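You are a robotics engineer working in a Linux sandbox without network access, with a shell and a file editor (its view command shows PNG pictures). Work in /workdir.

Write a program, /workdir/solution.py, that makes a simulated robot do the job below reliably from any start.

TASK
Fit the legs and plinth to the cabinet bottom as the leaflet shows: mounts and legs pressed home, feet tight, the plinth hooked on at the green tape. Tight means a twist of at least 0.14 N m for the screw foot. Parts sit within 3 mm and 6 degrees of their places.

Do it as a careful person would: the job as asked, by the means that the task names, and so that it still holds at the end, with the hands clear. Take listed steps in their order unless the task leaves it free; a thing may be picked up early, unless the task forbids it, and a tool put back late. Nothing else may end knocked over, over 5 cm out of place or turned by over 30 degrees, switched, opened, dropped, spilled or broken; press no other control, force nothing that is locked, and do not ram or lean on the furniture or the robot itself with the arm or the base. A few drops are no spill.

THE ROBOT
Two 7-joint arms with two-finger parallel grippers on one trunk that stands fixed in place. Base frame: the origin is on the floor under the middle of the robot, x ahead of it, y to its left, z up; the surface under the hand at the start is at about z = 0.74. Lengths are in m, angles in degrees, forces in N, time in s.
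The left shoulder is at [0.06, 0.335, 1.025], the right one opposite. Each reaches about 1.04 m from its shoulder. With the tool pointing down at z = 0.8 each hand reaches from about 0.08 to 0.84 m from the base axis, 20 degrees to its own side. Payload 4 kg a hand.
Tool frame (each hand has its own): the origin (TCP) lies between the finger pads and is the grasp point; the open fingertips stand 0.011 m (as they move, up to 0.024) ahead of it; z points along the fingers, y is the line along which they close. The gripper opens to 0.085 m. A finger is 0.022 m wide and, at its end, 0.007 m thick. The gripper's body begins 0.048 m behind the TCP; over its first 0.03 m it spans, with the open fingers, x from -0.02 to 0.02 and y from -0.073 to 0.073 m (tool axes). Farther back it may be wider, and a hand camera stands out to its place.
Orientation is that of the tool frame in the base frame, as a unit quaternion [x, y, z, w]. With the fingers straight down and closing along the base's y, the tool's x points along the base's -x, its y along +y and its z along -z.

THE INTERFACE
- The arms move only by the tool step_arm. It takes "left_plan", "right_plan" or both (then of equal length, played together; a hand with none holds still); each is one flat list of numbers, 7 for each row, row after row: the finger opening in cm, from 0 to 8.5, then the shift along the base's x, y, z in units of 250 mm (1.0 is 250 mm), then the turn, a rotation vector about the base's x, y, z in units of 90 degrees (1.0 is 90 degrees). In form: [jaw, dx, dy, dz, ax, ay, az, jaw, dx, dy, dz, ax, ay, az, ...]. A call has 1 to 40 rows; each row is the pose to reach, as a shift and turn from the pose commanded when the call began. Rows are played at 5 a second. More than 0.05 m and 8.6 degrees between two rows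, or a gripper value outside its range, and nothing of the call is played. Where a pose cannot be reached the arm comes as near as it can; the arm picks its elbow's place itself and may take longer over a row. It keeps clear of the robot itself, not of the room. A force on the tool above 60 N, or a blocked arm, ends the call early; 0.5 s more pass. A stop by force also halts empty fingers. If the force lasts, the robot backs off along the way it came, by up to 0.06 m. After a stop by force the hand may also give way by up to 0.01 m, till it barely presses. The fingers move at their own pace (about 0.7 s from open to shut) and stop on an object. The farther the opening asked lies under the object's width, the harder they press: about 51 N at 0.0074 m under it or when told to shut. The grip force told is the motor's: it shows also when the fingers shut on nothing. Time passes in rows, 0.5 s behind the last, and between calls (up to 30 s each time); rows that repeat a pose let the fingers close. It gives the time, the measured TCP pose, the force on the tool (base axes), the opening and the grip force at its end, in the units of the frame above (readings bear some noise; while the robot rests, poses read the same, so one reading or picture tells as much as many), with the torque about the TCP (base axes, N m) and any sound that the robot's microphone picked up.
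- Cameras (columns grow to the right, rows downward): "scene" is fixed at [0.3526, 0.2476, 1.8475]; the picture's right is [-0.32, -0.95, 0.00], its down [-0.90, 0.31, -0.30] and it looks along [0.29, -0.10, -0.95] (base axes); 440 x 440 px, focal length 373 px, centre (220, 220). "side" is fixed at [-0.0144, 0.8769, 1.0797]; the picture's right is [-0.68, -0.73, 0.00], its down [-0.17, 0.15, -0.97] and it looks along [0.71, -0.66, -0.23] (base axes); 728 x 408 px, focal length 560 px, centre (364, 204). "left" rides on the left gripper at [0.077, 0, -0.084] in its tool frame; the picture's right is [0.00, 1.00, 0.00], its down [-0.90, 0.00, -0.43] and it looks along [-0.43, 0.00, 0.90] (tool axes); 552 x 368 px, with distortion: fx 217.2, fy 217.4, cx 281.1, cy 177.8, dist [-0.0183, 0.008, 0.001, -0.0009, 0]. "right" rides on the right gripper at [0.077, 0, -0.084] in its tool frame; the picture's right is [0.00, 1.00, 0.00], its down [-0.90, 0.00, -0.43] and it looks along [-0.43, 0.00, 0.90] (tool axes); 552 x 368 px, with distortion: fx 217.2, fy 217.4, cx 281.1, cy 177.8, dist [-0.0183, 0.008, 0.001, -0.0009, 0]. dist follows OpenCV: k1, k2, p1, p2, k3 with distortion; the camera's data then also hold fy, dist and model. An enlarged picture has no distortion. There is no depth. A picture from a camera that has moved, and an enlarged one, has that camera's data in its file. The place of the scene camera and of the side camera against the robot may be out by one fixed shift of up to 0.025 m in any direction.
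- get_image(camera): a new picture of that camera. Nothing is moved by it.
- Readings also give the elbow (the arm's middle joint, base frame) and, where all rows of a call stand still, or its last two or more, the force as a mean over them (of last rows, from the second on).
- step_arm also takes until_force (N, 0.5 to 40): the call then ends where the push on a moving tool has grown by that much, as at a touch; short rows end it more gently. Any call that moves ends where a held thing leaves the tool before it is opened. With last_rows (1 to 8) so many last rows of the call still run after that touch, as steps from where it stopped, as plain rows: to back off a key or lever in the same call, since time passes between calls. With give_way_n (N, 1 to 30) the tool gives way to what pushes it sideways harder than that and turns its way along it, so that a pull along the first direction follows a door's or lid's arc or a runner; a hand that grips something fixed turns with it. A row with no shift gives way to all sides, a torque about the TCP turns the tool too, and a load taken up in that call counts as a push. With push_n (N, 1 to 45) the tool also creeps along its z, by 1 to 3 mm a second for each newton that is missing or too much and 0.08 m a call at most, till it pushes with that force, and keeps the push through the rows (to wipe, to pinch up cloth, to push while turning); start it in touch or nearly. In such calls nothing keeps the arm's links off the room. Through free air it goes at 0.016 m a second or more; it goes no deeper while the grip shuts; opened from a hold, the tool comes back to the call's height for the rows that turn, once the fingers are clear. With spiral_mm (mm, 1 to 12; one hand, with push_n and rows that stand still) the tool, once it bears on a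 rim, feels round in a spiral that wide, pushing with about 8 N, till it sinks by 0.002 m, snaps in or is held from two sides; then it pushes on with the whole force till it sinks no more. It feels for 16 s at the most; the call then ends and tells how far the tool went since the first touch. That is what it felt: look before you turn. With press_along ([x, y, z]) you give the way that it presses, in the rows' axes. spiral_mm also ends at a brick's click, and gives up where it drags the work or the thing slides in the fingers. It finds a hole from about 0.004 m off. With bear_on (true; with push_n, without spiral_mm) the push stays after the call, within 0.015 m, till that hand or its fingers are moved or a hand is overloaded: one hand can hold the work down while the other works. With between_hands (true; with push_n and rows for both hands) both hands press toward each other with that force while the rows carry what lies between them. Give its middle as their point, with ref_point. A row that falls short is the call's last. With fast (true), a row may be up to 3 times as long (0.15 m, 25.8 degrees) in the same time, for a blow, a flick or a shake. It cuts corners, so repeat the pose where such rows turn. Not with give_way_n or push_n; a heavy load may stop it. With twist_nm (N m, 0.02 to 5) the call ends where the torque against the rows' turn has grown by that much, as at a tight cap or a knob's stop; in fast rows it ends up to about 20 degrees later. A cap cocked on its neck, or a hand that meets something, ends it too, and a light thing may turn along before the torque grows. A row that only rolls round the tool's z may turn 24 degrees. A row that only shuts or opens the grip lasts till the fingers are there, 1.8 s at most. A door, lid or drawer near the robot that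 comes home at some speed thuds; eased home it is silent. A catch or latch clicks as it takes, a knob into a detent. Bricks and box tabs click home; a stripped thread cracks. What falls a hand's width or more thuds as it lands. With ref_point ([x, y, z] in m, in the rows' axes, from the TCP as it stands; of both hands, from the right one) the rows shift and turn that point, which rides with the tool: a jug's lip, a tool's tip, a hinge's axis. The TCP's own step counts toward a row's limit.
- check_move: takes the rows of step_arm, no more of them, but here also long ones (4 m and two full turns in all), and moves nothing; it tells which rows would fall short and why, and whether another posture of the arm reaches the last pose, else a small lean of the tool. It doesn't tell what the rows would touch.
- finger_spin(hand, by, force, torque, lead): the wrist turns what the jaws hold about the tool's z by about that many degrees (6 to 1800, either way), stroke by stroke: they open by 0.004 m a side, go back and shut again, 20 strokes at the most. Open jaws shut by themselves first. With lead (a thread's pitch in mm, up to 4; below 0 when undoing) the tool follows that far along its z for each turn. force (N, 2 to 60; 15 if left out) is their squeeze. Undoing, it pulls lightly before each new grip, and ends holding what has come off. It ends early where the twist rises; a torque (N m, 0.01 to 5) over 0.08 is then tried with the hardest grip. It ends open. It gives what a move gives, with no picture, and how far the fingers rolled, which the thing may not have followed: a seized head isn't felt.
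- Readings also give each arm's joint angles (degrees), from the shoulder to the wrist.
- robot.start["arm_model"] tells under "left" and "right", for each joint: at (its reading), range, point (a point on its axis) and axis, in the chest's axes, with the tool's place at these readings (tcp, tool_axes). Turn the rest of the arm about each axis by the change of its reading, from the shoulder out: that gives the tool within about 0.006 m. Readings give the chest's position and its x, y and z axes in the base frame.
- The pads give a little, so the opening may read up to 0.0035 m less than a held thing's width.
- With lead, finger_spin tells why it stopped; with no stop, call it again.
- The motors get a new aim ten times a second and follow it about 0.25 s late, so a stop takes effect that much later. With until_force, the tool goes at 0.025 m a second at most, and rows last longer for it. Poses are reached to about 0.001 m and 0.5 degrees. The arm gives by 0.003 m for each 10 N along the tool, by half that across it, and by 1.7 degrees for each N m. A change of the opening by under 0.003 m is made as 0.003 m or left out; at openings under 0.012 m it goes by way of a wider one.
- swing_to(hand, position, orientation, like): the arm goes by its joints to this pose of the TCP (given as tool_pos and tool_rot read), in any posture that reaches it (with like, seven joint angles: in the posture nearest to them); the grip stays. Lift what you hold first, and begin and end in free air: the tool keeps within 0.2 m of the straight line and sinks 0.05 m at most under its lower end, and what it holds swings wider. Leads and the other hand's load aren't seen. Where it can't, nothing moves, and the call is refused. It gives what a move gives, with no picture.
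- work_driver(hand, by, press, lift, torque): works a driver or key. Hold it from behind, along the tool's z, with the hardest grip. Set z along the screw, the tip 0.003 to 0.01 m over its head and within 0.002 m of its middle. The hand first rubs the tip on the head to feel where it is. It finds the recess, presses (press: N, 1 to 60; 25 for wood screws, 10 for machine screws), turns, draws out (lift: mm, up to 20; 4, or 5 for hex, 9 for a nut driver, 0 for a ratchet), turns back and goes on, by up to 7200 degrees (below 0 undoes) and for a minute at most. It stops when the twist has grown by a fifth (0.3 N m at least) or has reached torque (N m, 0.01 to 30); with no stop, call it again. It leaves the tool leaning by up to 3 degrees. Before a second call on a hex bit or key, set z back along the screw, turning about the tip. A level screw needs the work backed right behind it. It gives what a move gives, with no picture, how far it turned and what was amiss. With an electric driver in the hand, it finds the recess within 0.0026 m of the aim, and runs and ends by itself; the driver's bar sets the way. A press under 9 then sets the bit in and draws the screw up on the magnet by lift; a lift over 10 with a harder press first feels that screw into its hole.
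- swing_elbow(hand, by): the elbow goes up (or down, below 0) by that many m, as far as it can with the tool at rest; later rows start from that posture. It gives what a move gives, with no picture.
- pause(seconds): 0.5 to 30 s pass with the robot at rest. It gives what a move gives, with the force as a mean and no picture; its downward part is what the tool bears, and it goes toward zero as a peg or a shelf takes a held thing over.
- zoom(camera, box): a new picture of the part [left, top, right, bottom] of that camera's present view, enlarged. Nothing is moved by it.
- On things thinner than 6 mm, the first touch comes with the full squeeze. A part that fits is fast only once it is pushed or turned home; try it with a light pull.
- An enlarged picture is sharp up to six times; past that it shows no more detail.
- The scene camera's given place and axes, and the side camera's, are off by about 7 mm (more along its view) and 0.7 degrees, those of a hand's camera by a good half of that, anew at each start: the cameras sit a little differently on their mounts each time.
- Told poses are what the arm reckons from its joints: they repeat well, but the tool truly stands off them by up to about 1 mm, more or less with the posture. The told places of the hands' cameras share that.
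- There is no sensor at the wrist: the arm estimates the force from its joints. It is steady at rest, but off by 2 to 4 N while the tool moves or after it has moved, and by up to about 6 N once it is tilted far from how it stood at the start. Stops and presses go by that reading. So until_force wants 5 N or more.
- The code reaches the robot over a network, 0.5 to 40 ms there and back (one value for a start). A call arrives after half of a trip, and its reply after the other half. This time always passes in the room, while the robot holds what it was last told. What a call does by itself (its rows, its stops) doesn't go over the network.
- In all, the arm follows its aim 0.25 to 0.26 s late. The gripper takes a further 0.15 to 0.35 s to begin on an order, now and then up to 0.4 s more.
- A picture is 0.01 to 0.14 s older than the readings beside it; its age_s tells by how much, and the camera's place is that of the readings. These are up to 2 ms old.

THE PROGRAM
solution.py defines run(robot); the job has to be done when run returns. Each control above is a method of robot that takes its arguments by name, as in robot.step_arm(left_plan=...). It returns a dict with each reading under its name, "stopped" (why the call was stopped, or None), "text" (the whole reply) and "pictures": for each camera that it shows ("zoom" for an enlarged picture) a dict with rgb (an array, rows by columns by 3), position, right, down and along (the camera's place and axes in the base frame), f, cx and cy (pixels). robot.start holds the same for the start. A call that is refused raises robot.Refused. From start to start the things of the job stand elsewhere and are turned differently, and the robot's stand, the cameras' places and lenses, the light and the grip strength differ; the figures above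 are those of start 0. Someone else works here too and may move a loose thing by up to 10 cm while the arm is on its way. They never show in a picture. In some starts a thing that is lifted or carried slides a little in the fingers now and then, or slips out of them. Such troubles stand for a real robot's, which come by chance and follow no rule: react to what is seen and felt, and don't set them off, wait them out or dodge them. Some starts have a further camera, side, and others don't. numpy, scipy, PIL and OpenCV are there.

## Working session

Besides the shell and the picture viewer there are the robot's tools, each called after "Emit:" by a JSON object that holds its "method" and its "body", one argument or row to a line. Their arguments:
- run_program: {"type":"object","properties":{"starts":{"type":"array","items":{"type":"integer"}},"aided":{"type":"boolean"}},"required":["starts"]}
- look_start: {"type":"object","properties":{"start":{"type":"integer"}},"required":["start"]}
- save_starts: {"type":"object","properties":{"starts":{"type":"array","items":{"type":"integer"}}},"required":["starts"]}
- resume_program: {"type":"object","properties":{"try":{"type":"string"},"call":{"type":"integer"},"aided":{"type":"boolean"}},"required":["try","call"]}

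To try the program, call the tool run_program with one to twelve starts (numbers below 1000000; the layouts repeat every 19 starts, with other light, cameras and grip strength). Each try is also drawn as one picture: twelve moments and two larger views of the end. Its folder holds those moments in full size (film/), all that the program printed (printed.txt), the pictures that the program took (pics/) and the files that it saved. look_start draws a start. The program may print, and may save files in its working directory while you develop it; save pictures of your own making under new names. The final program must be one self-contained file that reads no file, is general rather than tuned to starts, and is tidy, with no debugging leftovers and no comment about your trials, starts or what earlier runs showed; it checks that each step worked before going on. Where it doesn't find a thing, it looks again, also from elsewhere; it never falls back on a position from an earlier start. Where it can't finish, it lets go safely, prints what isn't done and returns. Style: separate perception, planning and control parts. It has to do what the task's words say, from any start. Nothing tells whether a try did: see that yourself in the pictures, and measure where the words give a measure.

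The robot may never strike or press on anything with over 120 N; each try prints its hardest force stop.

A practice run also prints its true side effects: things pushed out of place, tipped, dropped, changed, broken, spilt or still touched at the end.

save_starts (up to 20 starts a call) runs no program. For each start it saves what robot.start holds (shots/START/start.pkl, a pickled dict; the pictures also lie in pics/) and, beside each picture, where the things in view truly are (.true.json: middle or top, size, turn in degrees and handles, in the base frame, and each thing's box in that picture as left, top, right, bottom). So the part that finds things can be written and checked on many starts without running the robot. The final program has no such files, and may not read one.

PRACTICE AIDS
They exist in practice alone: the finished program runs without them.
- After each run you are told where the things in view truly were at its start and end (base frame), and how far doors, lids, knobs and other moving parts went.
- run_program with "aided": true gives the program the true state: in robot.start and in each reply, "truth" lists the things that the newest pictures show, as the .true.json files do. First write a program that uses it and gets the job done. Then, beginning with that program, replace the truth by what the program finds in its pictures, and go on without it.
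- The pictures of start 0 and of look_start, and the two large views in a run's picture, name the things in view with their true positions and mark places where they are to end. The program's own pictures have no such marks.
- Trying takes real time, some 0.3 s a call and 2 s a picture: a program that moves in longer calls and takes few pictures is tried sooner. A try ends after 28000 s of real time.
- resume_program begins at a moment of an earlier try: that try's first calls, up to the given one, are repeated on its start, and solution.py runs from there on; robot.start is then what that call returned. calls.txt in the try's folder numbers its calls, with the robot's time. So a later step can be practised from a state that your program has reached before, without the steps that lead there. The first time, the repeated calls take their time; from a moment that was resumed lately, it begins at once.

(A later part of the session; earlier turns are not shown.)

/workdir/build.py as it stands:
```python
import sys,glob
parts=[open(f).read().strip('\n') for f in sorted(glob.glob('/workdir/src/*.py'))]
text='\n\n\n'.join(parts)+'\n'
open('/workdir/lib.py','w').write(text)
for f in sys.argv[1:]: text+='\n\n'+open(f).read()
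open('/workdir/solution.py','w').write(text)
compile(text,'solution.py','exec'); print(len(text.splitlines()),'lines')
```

```bash
cd /workdir; cat src/60_control.py
```

```text
# ======================================================================================
# Control
# ======================================================================================

WIDE_OPEN = 0.085
SQUEEZE = 0.010
COMPLIANCE = np.array([0.00015, 0.00015, 0.0003])
PRESS_HOME = 45
PRESS_LIGHTLY = 10
SNAP = "heard: snap"


class Camera:
    """One camera with its calibration; it takes enlarged pictures, which have no distortion."""

    def __init__(self, robot, name):
        self.robot, self.name, self.first = robot, name, robot.start["pictures"][name]
        self.size = np.array(np.shape(self.first["rgb"])[1::-1], float)
        self.correction, self.balance = np.eye(4), np.ones(3)

    def picture(self, middle, magnification):
        half = self.size / 2 / magnification
        middle = np.clip(middle, half, self.size - half)
        return self.robot.zoom(camera=self.name, box=np.concatenate([middle - half, middle + half]).tolist())["pictures"]["zoom"]

    def close_up(self, told, points, margin):
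        """A view that shows the points with a margin (metres) round them."""
        local = apply(inverse(told @ self.correction), points)
        depth = np.maximum(local[:, 2:], 0.03)
        low, high = (np.clip(self.first["f"] * (local[:, :2] + side * margin) / depth + [self.first["cx"], self.first["cy"]],
                             0, self.size) for side in (-1, 1))
        low, high = low.min(axis=0), high.max(axis=0)
        picture = self.picture((low + high) / 2, np.clip(np.min(self.size / (high - low + 1)), 1, 6))
        return View(picture, told, self.correction, self.balance)

    def overview(self):
        """All that a fixed camera sees, at twice its resolution."""
        tiles = [self.picture(self.size * corner, 2) for corner in itertools.product((0.25, 0.75), repeat=2)]
        return View(stitch([self.picture(self.size / 2, 1), *tiles], 2), camera_pose(self.first), self.correction, self.balance)


class Hand:
    """One arm with its gripper and camera."""

    def __init__(self, robot, name, readings):
        self.robot, self.name, self.readings = robot, name, readings
        chest = frame(readings["chest position"], np.array(readings["chest axes"]).T)
        self.arm = ArmModel(robot.start["arm_model"][name], chest)
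        self.camera = Camera(robot, name)
        self.home = frame([0.25, 0.68 * self.arm.outward, 1.08], leaning(50 * self.arm.outward, 0))
        self.jaw, self.load = WIDE_OPEN, None

    def _read(self, key):
        return np.array(self.readings[f"{self.name}_{key}"], float)

    @property
    def pose(self):
        return frame(self._read("tool_pos"), Rotation.from_quat(self._read("tool_rot")).as_matrix())

    @property
    def joints(self):
        return self._read("joint angles")

    @property
    def width(self):
        return float(self._read("width"))

    def holds(self):
        return self.load is not None and abs(self.width - self.load.width) < SQUEEZE / 2

    def spheres(self):
        spheres = hand_spheres(max(self.width, self.jaw))
        return spheres if self.load is None else np.vstack([spheres, skin_spheres(self.load.kind, self.load.grasp)])

    def view(self, points, margin=0.015):
        """A close view of some points, in which the gripper is ruled out."""
        view = self.camera.close_up(self.pose @ CAMERA_IN_TOOL, points, margin)
        view.hide(pad_pieces(self.width) + linkage_pieces(self.width), self.pose, 0.001)
        return view

    def _call(self, tool, **arguments):
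        try:
            reply = getattr(self.robot, tool)(**arguments)
        except self.robot.Refused as refusal:
            raise Trouble(f"{tool} was refused: {refusal}") from None
        self.readings.update(reply)
        return reply

    def _plan(self, poses):
        """The rows that lead through the poses from where the tool is."""
        spins = rotation_vector(poses[:, :3, :3] @ self.pose[:3, :3].T)
        for row in range(1, len(spins)):
            spins[row] = min(spins[row], spins[row] - 360 * unit(spins[row]), key=lambda s: np.linalg.norm(s - spins[row - 1]))
        rows = np.column_stack([np.full(len(poses), 100 * self.jaw), (poses[:, :3, 3] - self.pose[:3, 3]) / 0.25, spins / 90])
        return {f"{self.name}_plan": rows.ravel().tolist()}

    def play(self, poses, **options):
        reply = self._call("step_arm", **self._plan(np.asarray(poses)), **options)
        if self.load and not self.holds():
            raise Trouble(f"the {self.load.kind.name} slipped out of the fingers")
        return reply

    def open_to(self, opening):
        self.jaw, self.load = min(opening, WIDE_OPEN), None
        self.play([self.pose])

    def grip(self, width):
        """Shut the fingers hard on a thing of this width, and check that they found it."""
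        self.open_to(width - SQUEEZE)
        if abs(self.width - width) > 0.004:
            raise Trouble("the fingers did not find the part")

    def move(self, *waypoints, step=0.035):
        """Go through free air on straight ways."""
        poses = along([self.pose, *waypoints], step)
        for first in range(0, len(poses), 16):
            rows = poses[first:first + 16]
            stopped = self.play(rows)["stopped"]
            if not self.is_at(rows[-1]) and (not stopped or "left the tool" in stopped):
                stopped = self.play(along([self.pose, rows[-1]], step)[:16])["stopped"]
            if stopped or not self.is_at(rows[-1]):
                raise Trouble(f"the {self.name} hand did not arrive: {stopped or 'out of reach'}")

    def is_at(self, pose):
        return np.all(np.less(offset(self.pose, pose), (0.003, 2)))

    def feel(self, pose, force=8, step=0.005):
        """Go straight to a pose unless something is touched; returns how far short of it the tool stands."""
        self.play(along([self.pose, pose], step, 3)[:40], until_force=force)
        return offset(self.pose, pose)[0]

    def seek(self, radius):
        """Feel round in a spiral (radius in mm) until what is held sinks into an opening."""
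        self.play([self.pose] * 5, push_n=PRESS_LIGHTLY, spiral_mm=radius, press_along=[0, 0, -1])

    def press(self):
        """Push firmly straight down and ease off again; returns whether something snapped home."""
        free = self._read("wrist_force")
        text = self.play([self.pose] * 12, push_n=PRESS_HOME, press_along=[0, 0, -1])["text"]
        if SNAP not in text:
            text = self.play([shifted(self.pose, -0.0003 * row * UP) for row in range(1, 9)])["text"]
        axes = self.pose[:3, :3]
        give = axes @ (COMPLIANCE * (axes.T @ (self._read("wrist_force") - free)))
        return SNAP in text + self.play([shifted(self.pose, share * give) for share in (0.5, 1)])["text"]

    def twist(self, stroke, torque, slowly):
        """Turn what is gripped clockwise, down its thread; returns the angle, and whether the torque stopped it."""
        start, poses = self.pose, along(stroke, 0.05, 2.6)[:40] if slowly else stroke[1:]
        angles = np.array([offset(pose, stroke[0])[1] for pose in poses])
        stopped = self.play(shifted(poses, -np.outer(angles / 360 * THREAD_PITCH, UP)), twist_nm=torque)["stopped"]
        return offset(self.pose, start)[1], bool(stopped)

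    def can_follow(self, waypoints):
        poses = along([self.pose, *waypoints], 0.02, 5)
        poses = poses[np.unique(np.linspace(0, len(poses) - 1, 40).round().astype(int))]
        return f"{self.name} hand would fall short" not in self._call("check_move", **self._plan(poses))

    def swing(self, pose, like):
        """Go by the joints to a pose, in the posture nearest to the given joint angles."""
        reply = self._call("swing_to", hand=self.name, position=pose[:3, 3].tolist(), like=like.tolist(),
                           orientation=Rotation.from_matrix(pose[:3, :3]).as_quat().tolist())
        if reply["stopped"]:
            raise Trouble(f"the {self.name} arm was stopped: {reply['stopped']}")

    def _glide(self, bench, end, onward=()):
        """Take the first clear path to a pose from which the arm can also go onward; False if there is none."""
        for path in itertools.islice(plan_paths(bench, self.arm, self.joints, self.pose, end, self.spheres()), 4):
            if self.can_follow([*path, *onward]):
                self.move(*path)
                return True
        return False

    def travel(self, bench, end, onward=()):
        """Go to a pose clear of all that is known, changing the arm's posture aloft if need be."""
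        if self._glide(bench, end, onward):
            return
        if self._glide(bench, plan_aloft(self.arm, self.pose)):
            for posture in self.arm.ranked_postures(end, self.joints):
                with contextlib.suppress(Trouble):
                    self.swing(plan_aloft(self.arm, end), posture)
                if self._glide(bench, end, onward):
                    return
        raise Trouble(f"the {self.name} hand finds no way")

    def park(self, bench=None):
        """Get out of the scene camera's view and the other hand's way."""
        if self.is_at(self.home):
            return
        if bench is None:
            self.swing(self.home, self.arm.ranked_postures(self.home, self.joints)[0])
        else:
            self.travel(bench, self.home)
```

```bash
cd /workdir; cat src/70_job.py; cat exp/trace.py; cat dbg.sh lg.sh ed.py
```

```text
# ======================================================================================
# Job
# ======================================================================================

STEPS = ((MOUNT, (1, 3, 0, 2)), (LEG, (1, 3, 0, 2)), (CLIP, (1, 0)), (FOOT, (1, 3, 0, 2)), (PLINTH, (0,)))
HOLE_NAMES = ("near hole at the tape", "far hole at the tape", "near hole away from the tape", "far hole away from the tape")
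ATTEMPTS = 6
TIGHT = 0.3


class Workplace:
    """The hands, the cameras and what they know; finding, taking and putting down parts."""

    def __init__(self, robot):
        readings = dict(robot.start)
        self.hands = [Hand(robot, name, readings) for name in ("left", "right")]
        self.arms = [hand.arm for hand in self.hands]
        self.scene = Camera(robot, "scene")
        self.bench, self.overlooked = None, 0

    def use(self, index):
        """One hand, once the other is out of its way."""
        self.hands[1 - index].park(self.bench)
        return self.hands[index]

    def park(self):
        for hand in self.hands:
            hand.park(self.bench)

    def calibrate(self):
        """Find the panel, and correct all three cameras on its holes."""
        self.park()
        view = self.scene.overview()
        panel = find_panel(view, TABLE_HEIGHT - PANEL.low[2])
        if panel is None:
            raise Trouble("the panel is not seen")
        self.scene.balance = self.scene.balance * white_balance([view], panel)
        self.bench = Bench(panel)
        self.bench.survey(self.scene.overview())
        panel = blend(self.calibrate_hand(0), self.calibrate_hand(1), [0.5])[0]
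        self.park()
        view = self.scene.overview()
        again = find_panel(view, self.bench.panel[2, 3])
        if again is None or offset(again, self.bench.panel)[0] > 0.002:
            raise Trouble("the panel moved while the cameras were calibrated")
        self.scene.correction = calibrate([view], panel, (0.02, 0.5), (0.0002, 0.05))[0]
        self.bench = Bench(panel)

    def calibrate_hand(self, index):
        """Correct one hand's camera on the holes and its own fingertips; returns the panel's pose as it sees it."""
        hand, bench, views = self.use(index), self.bench, []
        camera, (tools, near) = hand.camera, plan_calibration(bench, hand.arm)
        hand.open_to(WIDE_OPEN)
        for tool in tools:
            with contextlib.suppress(Trouble):
                hand.travel(bench, tool)
                views.append(hand.view(apply(bench.panel, HOLES), 0.045))
        camera.correction, panel = calibrate(views, bench.panel, (0.004, 0.5), (0.02, 2))
        camera.balance = camera.balance * white_balance(views, panel)
        hand.travel(bench, near)
        tips = fingertip_landmarks(hand.view(apply(hand.pose, np.vstack(pad_pieces(hand.width))), 0.012), hand.width)
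        camera.correction, panel = calibrate(views, panel, (0.004, 0.5), (0.02, 2), tips)
        return panel

    def survey(self, wanted=None):
        """Look over the table; the hands search for what the scene camera does not show."""
        self.park()
        bench = self.bench
        bench.survey(self.scene.overview())
        lacking = wanted is not None and not any(part.kind is wanted for part in bench.loose)
        if lacking or bench.missing(*KINDS) > self.overlooked:
            for spot in search_spots(bench, camera_pose(self.scene.first)[:3, 3]):
                if not bench.missing(MOUNT, LEG, CLIP, FOOT):
                    break
                for hand in itertools.islice(self.looks(spot, 0.3), 1):
                    view = hand.view(spot + circle(0.16, 0))
                    hide_parts(view, bench.parts())
                    bench.gather(view)
            self.overlooked = bench.missing(*KINDS)

    def looks(self, point, distance, across=0 * UP):
        """Bring a hand's camera to one place after another from which it sees a point, and yield that hand."""
        for index, tool in itertools.islice(plan_looks(self.bench, self.arms, point, distance, across), 5):
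            hand = self.use(index)
            hand.open_to(WIDE_OPEN)
            try:
                hand.travel(self.bench, tool)
            except Trouble:
                continue
            yield hand

    def locate(self, hand, part):
        """Measure a loose part anew from where the hand is."""
        view = hand.view(part.vertices, 0.025)
        hide_parts(view, self.bench.parts(without=part), 0)
        found = refind(view, part, self.bench.panel)
        if found is None:
            self.bench.loose.remove(part)
            raise Trouble(f"the {part.kind.name} is not where it was")
        part.pose = found.pose

    def read_leg(self, leg):
        """Turn a leg's pose so that its z axis points to the threaded end, which a fine seam marks."""
        for hand in self.looks(leg.middle, 0.2, leg.pose[:3, 2]):
            self.locate(hand, leg)
            ways, clarity = (leg.pose, reversed_leg(leg.pose)), []
            for pose in ways:
                view = hand.view(apply(pose, circle(0.016, LEG.solids[0].top - THREAD_LENGTH)), 0.012)
                nearer = np.linalg.norm(leg.middle - view.eye) - 0.02
                hide_parts(view, [part for part in self.bench.parts(without=leg) if np.linalg.norm(part.middle - view.eye) < nearer])
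                clarity.append(seam_clarity(view, pose))
            if max(clarity) > max(4.5, 2 * min(clarity)):
                leg.pose = ways[np.argmax(clarity)]
                return
        raise Trouble("the leg's threaded end is not made out")

    def fetch(self, part, goal):
        """Get a part into a hand in a grasp that suits its goal, putting it down in between if need be."""
        for _ in range(7):
            move = plan_move(self.bench, self.arms, part, goal)
            hand = self.use(move.arm)
            if self.take(hand, part, move):
                if move.final:
                    return hand
                part = self.put_down(hand, move.destination)
        raise Trouble(f"no grasp of the {part.kind.name} suits its place")

    def take(self, hand, part, move):
        """Look at a part from close by, grip and lift it; False if it lies so that the move must be planned anew."""
        bench, believed = self.bench, part.pose
        hand.open_to(move.width + jaw_play(bench, move.pick[None], move.width)[0])
        hand.travel(bench, backed(move.pick, STANDOFF), [move.pick])
        self.locate(hand, part)
        pick = part.pose @ inverse(believed) @ move.pick
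        cost = reaching(hand.arm, pick[None], 0.04, crowding(bench, pick[None], move.width, part))[0]
        if cost > move.cost + 1 and not np.all(np.less(offset(pick, move.pick), (0.001, 1))):
            return False
        hand.move(backed(pick, 0.05))
        if hand.feel(pick) > 0.002:
            raise Trouble(f"something is in the way of the {part.kind.name}")
        hand.grip(move.width)
        bench.loose.remove(part)
        hand.load = Load(part.kind, inverse(hand.pose) @ part.pose, move.width, part.pose)
        hand.move(shifted(hand.pose, 0.04 * UP), step=0.012)
        return True

    def check_load(self, hand):
        """See how the part sits in the fingers, as it may have slid."""
        load = hand.load
        view = hand.view(apply(hand.pose @ load.grasp, load.kind.vertices))
        hide_parts(view, self.bench.parts(), 0.001)
        grasp = find_held(view, load.kind, load.grasp)
        if grasp is not None:
            load.grasp = grasp

    def let_go(self, hand):
        width = hand.load.width
        hand.open_to(width + max(jaw_play(self.bench, hand.pose[None], width)[0], min(JAW_PLAYS)))
        hand.move(backed(hand.pose, STANDOFF), step=0.012)

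    def put_down(self, hand, destination):
        """Set the load down until it is felt to bear; returns it as a loose part."""
        load = hand.load
        tool = plan_release(self.bench, hand.arm, load, destination, 0.04)[1]
        destination = tool @ load.grasp
        hand.travel(self.bench, shifted(tool, 0.04 * UP), [tool])
        self.check_load(hand)
        tool = destination @ inverse(load.grasp)
        hand.move(shifted(tool, 0.03 * UP), shifted(tool, 0.01 * UP), step=0.012)
        hand.feel(shifted(tool, -0.003 * UP), 6, 0.0015)
        self.bench.loose.append(Part(load.kind, destination))
        self.let_go(hand)
        return self.bench.loose[-1]

    def recover(self):
        """After a trouble: put down what is held and draw back."""
        for hand in self.hands:
            with contextlib.suppress(Trouble):
                if hand.holds():
                    self.set_aside(hand)
            with contextlib.suppress(Trouble):
                if hand.holds():
                    hand.feel(shifted(hand.pose, -0.19 * UP), 6)
            if not hand.is_at(hand.home):
                with contextlib.suppress(Trouble):
                    hand.open_to(max(hand.jaw, hand.width + min(JAW_PLAYS)))
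                    hand.feel(backed(hand.pose, 0.05), 15)

    def set_aside(self, hand):
        load = hand.load
        places = staging_poses(self.bench, Part(load.kind, load.origin)) + [load.origin]
        costs = [plan_release(self.bench, hand.arm, load, place, 0.04)[0] for place in places]
        if np.isfinite(min(costs)):
            self.put_down(hand, places[np.argmin(costs)])


class Assembly(Workplace):
    """The steps of the leaflet."""

    def fit(self, kind, hole, attempt):
        """Bring one part to its hole and fit it there, unless it is there already."""
        if (kind, hole) not in self.bench.fitted:
            self.survey(kind)
            parts = rank_parts(self.bench, self.arms, kind, self.bench.seat(kind, hole))
            if not parts:
                raise Trouble(f"no {kind.name} is found")
            part = parts[attempt // 2 % len(parts)]
            if kind is LEG:
                self.read_leg(part)
            if kind is PLINTH:
                for hand in itertools.islice(self.looks(apply(part.pose, BOARD.high[2] * UP), 0.3), 1):
                    self.locate(hand, part)
            hand = self.fetch(part, self.bench.seat(kind, hole))
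            {MOUNT: self.push_in, LEG: self.push_in, CLIP: self.slide_on, FOOT: self.set_on, PLINTH: self.hook_on}[kind](hand, hole)
        elif kind is FOOT:
            self.survey()
        if kind is FOOT:
            self.screw_tight(hole)

    def line_up(self, hand, hole):
        """Look at the load and at its place from close by; returns the tool pose that would seat it."""
        bench, load = self.bench, hand.load
        entry = ENTRY[load.kind] * UP
        cost, tool = plan_release(bench, hand.arm, load, bench.seat(load.kind, hole), entry[2] + 0.01)
        if not np.isfinite(cost):
            raise Trouble(f"the {load.kind.name} cannot be fitted as it is held")
        seat = inverse(bench.panel) @ tool @ load.grasp
        hover = plan_hover(bench, hand.arm, load, tool, bench.station(hole), hole)
        hand.travel(bench, hover, [shifted(tool, entry), tool])
        self.check_load(hand)
        view = hand.view(bench.station(hole), 0.025)
        hide_parts(view, [Part(load.kind, hand.pose @ load.grasp)])
        bench.sight(view, hole)
        return bench.panel @ seat @ inverse(load.grasp)

    def enter(self, hand, hole, gap):
        """Feel the load into its place until it is less than a gap above its seat."""
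        kind = hand.load.kind
        for radius in (3, 5):
            tool = self.line_up(hand, hole)
            above, mouth = (shifted(tool, (ENTRY[kind] + height) * UP) for height in (0.025, 0.005))
            hand.move(above, mouth, step=0.012)
            height, goal = np.inf, tool[2, 3] + gap
            while hand.pose[2, 3] < height - 0.003:
                height = hand.pose[2, 3]
                hand.feel(shifted(hand.pose, (goal - 0.005 - height) * UP), 7, 0.003)
                if hand.pose[2, 3] > goal:
                    hand.seek(radius)
                if hand.pose[2, 3] < goal:
                    return
            hand.move(shifted(hand.pose, (above[2, 3] - hand.pose[2, 3]) * UP), step=0.008)
        raise Trouble(f"the {kind.name} does not go on")

    def push_in(self, hand, hole):
        """Press a mount into its hole or a leg into its mount, until it snaps home."""
        kind = hand.load.kind
        self.enter(hand, hole, ENTRY[kind] / 2 + 0.001)
        snapped = hand.press()
        self.bench.record(kind, hole)
        self.let_go(hand)
        if not snapped:
            self.press_home(kind, hole)

    def press_home(self, kind, hole):
        """Press on top of a part with the fingertips, until it snaps or is felt to be down."""
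        opening, top = {MOUNT: 0.031, LEG: 0.012}[kind], kind.vertices[:, 2].max()
        index, tool = plan_press(self.bench, self.arms, hole, apply(self.bench.seat(kind, hole), top * UP), opening)
        hand = self.use(index)
        hand.open_to(opening)
        hand.travel(self.bench, shifted(tool, 0.04 * UP), [tool])
        hand.move(shifted(tool, 0.012 * UP), step=0.012)
        snapped = hand.press()
        height = hand.pose[2, 3] - tool[2, 3]
        hand.move(shifted(tool, 0.05 * UP), step=0.012)
        if not snapped and height > 0.0015:
            raise Trouble(f"the {kind.name} does not go home")

    def slide_on(self, hand, hole):
        """Guide a clip down its leg onto the mount, and see that its slot faces outward."""
        self.enter(hand, hole, 0.003)
        self.bench.record(CLIP, hole)
        tool, width = hand.pose, hand.load.width
        self.let_go(hand)

    def set_on(self, hand, hole):
        """Set a foot on the start of its leg's thread."""
        unscrewed = THREAD_TURNS * THREAD_PITCH
        self.enter(hand, hole, unscrewed + 0.003)
        self.bench.record(FOOT, hole, shifted(self.bench.seat(FOOT, hole), unscrewed * UP))
        self.let_go(hand)

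    def screw_tight(self, hole):
        """Turn a foot clockwise, stroke by stroke, until the twist stops it twice at the same angle."""
        bench, width = self.bench, FOOT.holds[0].width
        for index, tools in plan_strokes(bench, self.arms, hole)[:4]:
            hand = self.use(index)
            hand.open_to(width + max(JAW_PLAYS))
            with contextlib.suppress(Trouble):
                hand.travel(bench, backed(tools[0], STANDOFF), tools[::3])
                break
        else:
            raise Trouble("the foot cannot be reached to turn it")
        tools = inverse(bench.part_at(FOOT, hole).pose) @ tools
        bench.sight(hand.view(bench.station(hole), 0.025), hole)
        hand.move(backed(bench.part_at(FOOT, hole).pose @ tools[0], 0.04))
        if hand.feel(bench.part_at(FOOT, hole).pose @ tools[0]) > 0.002:
            raise Trouble("something is in the way of the foot")
        stops = 0
        for _ in range(60):
            foot = bench.part_at(FOOT, hole).pose
            left = (foot[2, 3] - bench.seat(FOOT, hole)[2, 3]) / THREAD_PITCH * 360
            stroke = foot @ tools
            hand.grip(width)
            angle, stopped = hand.twist(stroke, TIGHT, slowly=left < STROKE_STEP * len(stroke) + 30)
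            bench.record(FOOT, hole, shifted(foot, -angle / 360 * THREAD_PITCH * UP))
            hand.open_to(width + max(JAW_PLAYS))
            stops = 0 if not stopped else stops + 1 if angle < 15 else 1
            if stops == 2:
                break
            hand.move(*(bench.part_at(FOOT, hole).pose @ tools[int(np.clip(angle / STROKE_STEP - 0.5, 0, len(tools) - 1))::-1]))
        hand.move(backed(hand.pose, STANDOFF), step=0.012)
        if stops < 2:
            raise Trouble("the foot does not get tight")
        bench.record(FOOT, hole)

    def hook_on(self, hand, hole):
        """Lower the plinth's tongues into the clips' slots."""
        bench = self.bench
        tool = self.line_up(hand, hole)
        outward, mouth = -bench.panel[:3, 1], shifted(tool, (ENTRY[PLINTH] + 0.008) * UP)
        hand.move(shifted(mouth, 0.012 * outward + 0.02 * UP), shifted(mouth, 0.012 * outward), step=0.012)
        for shift in (0, 0.0015, -0.0015, 0.003, -0.003):
            hand.feel(shifted(mouth, shift * outward), 8, 0.003)
            hand.feel(shifted(tool, shift * outward - 0.003 * UP), 8, 0.002)
            if hand.pose[2, 3] < tool[2, 3] + 0.003:
                break
            hand.move(shifted(mouth, shift * outward), step=0.008)
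        else:
            hand.move(shifted(mouth, 0.03 * outward), step=0.008)
            raise Trouble("the plinth's tongues do not find the slots")
        bench.record(PLINTH, hole)
        self.let_go(hand)

    def persist(self, step):
        """Try a step again, after a fresh look, as long as there is hope."""
        for attempt in range(ATTEMPTS):
            try:
                return step(attempt)
            except Trouble as trouble:
                print(f"Trouble: {trouble}.")
                self.recover()
        raise Trouble("it does not work out")

    def work(self):
        todo = [(kind, hole) for kind, holes in STEPS for hole in holes]
        try:
            self.persist(lambda attempt: self.calibrate())
            while todo:
                self.persist(functools.partial(self.fit, *todo[0]))
                todo.pop(0)
        except Trouble:
            print("Not done: " + "; ".join(kind.name if kind is PLINTH else f"{kind.name} at the {HOLE_NAMES[hole]}"
                                           for kind, hole in todo))
        with contextlib.suppress(Trouble):
            self.park()


def run(robot):
    Assembly(robot).work()
# ---------------- development tracing ----------------
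import pickle, time, traceback, os
np.set_printoptions(precision=1,suppress=True,linewidth=220)
_print=print
def print(*a): TR.log('!!',*a); _print(f'[{TR.calls}]',*a)
class TR:
    job=None; robot=None; n=0; calls=0; truth=[]; last=None; depth=0; clock=0
    @staticmethod
    def log(*a):
        with open('log.txt','a') as f: _print(f'[{TR.calls:4d} {TR.clock:6.1f}]',*a,file=f)
class Spy:
    def __init__(s,robot): s._r=robot; s.start=robot.start; s.Refused=robot.Refused
    def __getattr__(s,name):
        f=getattr(s._r,name)
        def g(**k):
            TR.calls+=1
            r=f(**k); TR.clock=r.get('clock',TR.clock)
            if r.get('truth') and name=='zoom': TR.truth=r['truth']
            if name=='zoom': TR.last=r['pictures']['zoom']
            if name=='check_move':
                if 'fall short' in r['text']: TR.log('   check:',r['text'][:170].replace('\n',' '))
                return r
            h=k.get('hand') or ('left' if 'left_plan' in k else 'right')
            heard=[l for l in r['text'].split('\n') if l.startswith('heard') or 'went since' in l]
            opts={a:b for a,b in k.items() if 'plan' not in a and a not in('press_along','position','orientation','like')}
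            if name!='zoom' and (r['stopped'] or heard or name!='step_arm' or 'push_n' in k or 'twist_nm' in k):
                TR.log('  ',name[:5],h[0],opts,np.array(r[h+'_tool_pos'])*1e3,'F',r[h+'_wrist_force'],'M',r[h+'_ft_torque'],'w',r[h+'_width'],'|',(r['stopped'] or '')[8:130],'|',' '.join(heard))
            return r
        return g
NAMES={'mount':'leg mount','leg':'cabinet leg','foot':'screw foot','clip':'plinth clip','plinth':'plinth board'}
def versus(kind,pose):
    T=[t for t in TR.truth if t['name']==NAMES[kind.name]]
    if not T: return ''
    c=apply(pose,kind.middle+{CLIP:[0.0098,0,0],PLINTH:[0,0.005,0]}.get(kind,[0,0,0]))
    t=min(T,key=lambda t:np.linalg.norm(np.array(t['centre'])-c))
    ax=pose[:3,2]; yaw=heading(pose[:3,0]) if kind is CLIP else heading(pose[:3,0])-90 if kind is PLINTH else heading(ax)
    return f"err {(c-t['centre'])*1e3} tilt {angle_between(ax,UP):.1f}/{t.get('tilt')} yaw {yaw:.1f}/{t.get('yaw')}"
def shot(tag,view,shapes):
    im=np.clip(view.colours,0,255).astype(np.uint8).copy(); im[view.hidden>0,1]=np.maximum(im[view.hidden>0,1],80)
    for (pieces,pose),col in zip(shapes,itertools.chain([(255,255,0),(255,0,0)] if len(shapes)==2 else [],itertools.repeat((255,0,0)))):
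        if pose is None: continue
        for p in np.clip(view.project(apply(pose,outline(view,pieces,pose,200)[0])),-9,9999): cv2.circle(im,(int(round(p[0])),int(round(p[1]))),0,col,-1)
    cv2.imwrite(f'v{TR.calls:04d}_{tag}.jpg',im[...,::-1],[cv2.IMWRITE_JPEG_QUALITY,92])
def keep(tag,view,**k):
    d=dict(k,rgb=np.clip(view.colours,0,255).astype(np.uint8),hidden=np.packbits(view.hidden>0),pose=view.pose,told=view.told,focal=view.focal,centre=view.centre,truth=TR.truth)
    pickle.dump(d,open(f'k{TR.calls:04d}_{tag}.pkl','wb'))
def wrap(owner,name,after=None,before=None):
    f=owner[name] if isinstance(owner,dict) else getattr(owner,name)
    def g(*a,**k):
        c=before(*a,**k) if before else None
        r=f(*a,**k)
        if after: after(r,c,*a,**k)
        return r
    if isinstance(owner,dict): owner[name]=g
    else: setattr(owner,name,g)
G=globals()
def a_refind(r,c,view,part,panel):
    TR.log(' refind',part.kind.name,None if r is None else f'sup {r.support:.2f} moved {(r.middle-part.middle)*1e3} '+versus(part.kind,r.pose))
    shot('refind',view,[(part.kind.pieces,part.pose),(part.kind.pieces,r and r.pose)]); keep('refind',view,kind=part.kind.name,believed=part.pose,panel=panel)
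wrap(G,'refind',a_refind)
def a_held(r,c,view,kind,grasp):
    tool=view.told@inverse(CAMERA_IN_TOOL)
    TR.log(' held',kind.name,None if r is None else f'shift {(apply(r,kind.middle)-apply(grasp,kind.middle))*1e3} turn {rotation_vector(r[:3,:3]@grasp[:3,:3].T)} '+versus(kind,tool@r),'| before',versus(kind,tool@grasp))
    shot('held',view,[(kind.pieces,tool@grasp),(kind.pieces,None if r is None else tool@r)]); keep('held',view,kind=kind.name,believed=grasp)
wrap(G,'find_held',a_held)
def a_sight(r,c,b,view,hole):
    TR.log(' sight',hole,r,(b.panel[:3,3]-c[:3,3])*1e3,panel_err(b.panel))
    pieces=[apply(b.fitted[k,hole],p) for k in (MOUNT,LEG,FOOT) if (k,hole) in b.fitted for p in k.pieces] or [HOLES[hole]+circle(HOLE_RADIUS,0)]
    shot('sight',view,[(pieces,c),(pieces,b.panel if r else None)]); keep('sight',view,pieces=pieces,believed=c,hole=hole)
wrap(Bench,'sight',a_sight,lambda b,view,hole:b.panel)
def panel_err(P):
    T=[t for t in TR.truth if 'panel' in t['name']]
    return f"panel err {(P[:3,3]-[0,0,0.009]-T[0]['centre'])*1e3} yaw {heading(P[:3,0]):.2f}/{T[0]['yaw']+90}" if T else f'panel {P[:3,3]*1e3} {heading(P[:3,0]):.2f}'
def a_survey(r,c,b,view):
    TR.log('survey',panel_err(b.panel),'loose',' '.join(p.kind.name[0] for p in b.loose),'missing',[b.missing(k) for k in KINDS],'signs',len(b.signs),'rack',b.rack is not None)
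    view.hidden[:]=0
    shot('survey',view,[(p.kind.pieces,p.pose) for p in b.parts()]+[([s.vertices],np.eye(4)) for s in b.signs]+[([PANEL_TOP],b.panel)]*3)
wrap(Bench,'survey',a_survey,lambda b,view:keep('survey',view,state=bstate(b)) if len(b.fitted)%3==0 else None)
def a_gather(r,c,b,view):
    if view.width<700: TR.log(' search',[p.kind.name+' '+versus(p.kind,p.pose) for p in b.loose[c:]]); shot('search',view,[(p.kind.pieces,p.pose) for p in b.loose[c:]]+[([PANEL_TOP],None)]*3)
wrap(Bench,'gather',a_gather,lambda b,view:(view.width<700 and keep('search',view,state=bstate(b),table=b.table.corners),len(b.loose))[1])
wrap(G,'seam_clarity',lambda r,c,view,pose:(TR.log(f' seam {r:.1f}',versus(LEG,pose)),shot('seam',view,[(LEG.pieces,pose)])))
wrap(G,'plan_move',lambda m,c,b,arms,part,goal:TR.log(' plan',part.kind.name,part.middle*1e3,'LR'[m.arm],f'cost {m.cost:.1f} lean {angle_between(m.pick[:3,2],-UP):.0f} w {m.width} final {m.final} cpu {time.process_time()-c:.1f}'),lambda *a:time.process_time())
wrap(G,'calibrate',lambda r,c,views,panel,*a:TR.log(' calib',len(views),r[0][:3,3]*1e3,rotation_vector(r[0][:3,:3])*10,len(a[2]) if len(a)>2 else '',panel_err(r[1])))
wrap(Hand,'twist',lambda r,c,*a,**k:TR.log(f'   twisted {r[0]:.1f}',r[1],k))
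def bstate(b): return dict(panel=b.panel,fitted={(k.name,h):v for (k,h),v in b.fitted.items()},loose=[(p.kind.name,p.pose) for p in b.loose],rack=b.rack,stand=b.stand,signs=[(s.corners,s.top) for s in b.signs])
def state(job):
    return dict(bstate(job.bench),cams=[(c.first|{'rgb':np.zeros(np.shape(c.first['rgb'])[:2]+(0,))},c.correction,c.balance) for c in (job.hands[0].camera,job.hands[1].camera,job.scene)],calls=TR.calls,overlooked=job.overlooked)
def b_fit(job,kind,hole,attempt):
    TR.log(f'=== {kind.name} {hole} attempt {attempt}'); pickle.dump(state(job),open(f'state{TR.calls:04d}.pkl','wb'))
wrap(Assembly,'fit',before=b_fit)
RESUME=None; STOP_AFTER=None
def run(robot):
    global STEPS
    spy=Spy(robot); K={k.name:k for k in KINDS}
    if STOP_AFTER is not None: STEPS=STEPS[:STOP_AFTER]
    if RESUME:
        import base64
        s=pickle.loads(base64.b64decode(RESUME)); TR.calls=s['calls']
        spy.start=dict(robot.start,pictures={n:c[0] for n,c in zip(('left','right','scene'),s['cams'])})
    job=TR.job=Assembly(spy)
    if RESUME:
        for c,(_,c.correction,c.balance) in zip((job.hands[0].camera,job.hands[1].camera,job.scene),s['cams']): pass
        b=job.bench=Bench(s['panel']); b.fitted={(K[k],h):v for (k,h),v in s['fitted'].items()}; b.loose=[Part(K[k],p) for k,p in s['loose']]
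        b.rack,b.stand,b.signs,job.overlooked=s['rack'],s['stand'],[Block(c,.74,t) for c,t in s['signs']],s['overlooked']
        job.calibrate=lambda:None
        for h in job.hands: h.jaw=min(h.width,0.085)
        STEPS=[(k,[h for h in hs if (k,h) not in b.fitted]) for k,hs in STEPS]
    try: job.work()
    except Exception: print(traceback.format_exc())
    TR.log('END')
    if TR.truth:
        job.scene.picture(job.scene.size/2,1); T=[t for t in TR.truth if 'panel' in t['name']][0]
        P=frame([*T['centre'][:2],.758],turn(UP,T['yaw']+90))
        for (k,h) in job.bench.fitted: TR.log('FINAL',k.name,h,versus(k,P@frame(HOLES[h])@SEATS[k]))
#!/bin/bash
# usage: dbg.sh [stop_after|-] [state.pkl]
cd /workdir; : > exp/_opt.py
[ -n "$1" ] && [ "$1" != "-" ] && echo "STOP_AFTER=$1" >> exp/_opt.py
[ -n "$2" ] && python3 -c "import base64,sys;print('RESUME=%r'%base64.b64encode(open('$2','rb').read()).decode())" >> exp/_opt.py
[ -f exp/_extra.py ] && cat exp/_extra.py >> exp/_opt.py
python3 build.py exp/trace.py exp/_opt.py
#!/bin/bash
# lg.sh run from to : compact log between call numbers
awk -v a=${2:-0} -v b=${3:-99999} '{n=substr($0,2,4)+0; if(n>=a&&n<=b) print}' /workdir/runs/$1*/log.txt | sed -e 's/the commanded pose is now the measured one//; s/(left hand)//; s/(right hand)//; s/step_ //; s/ hand would fall short: row [0-9, ]*//; s/(1 is at the shoulder)//; s/  */ /g' | cut -c1-${W:-210}
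import glob
def sub(a,b,n=1):
    fs=[f for f in glob.glob('/workdir/src/*.py') if a in open(f).read()]
    assert len(fs)==1 or (n==0 and fs),(fs,a)
    for f in fs:
        t=open(f).read(); assert n==0 or t.count(a)==1,(t.count(a),a); open(f,'w').write(t.replace(a,b))
def between(a,b,new):
    fs=[f for f in glob.glob('/workdir/src/*.py') if a in open(f).read()]; assert len(fs)==1,(fs,a)
    t=open(fs[0]).read(); assert t.count(a)==1,a; i=t.index(a); j=t.index(b,i+1) if b else len(t)
    open(fs[0],'w').write(t[:i]+new+t[j:])
```

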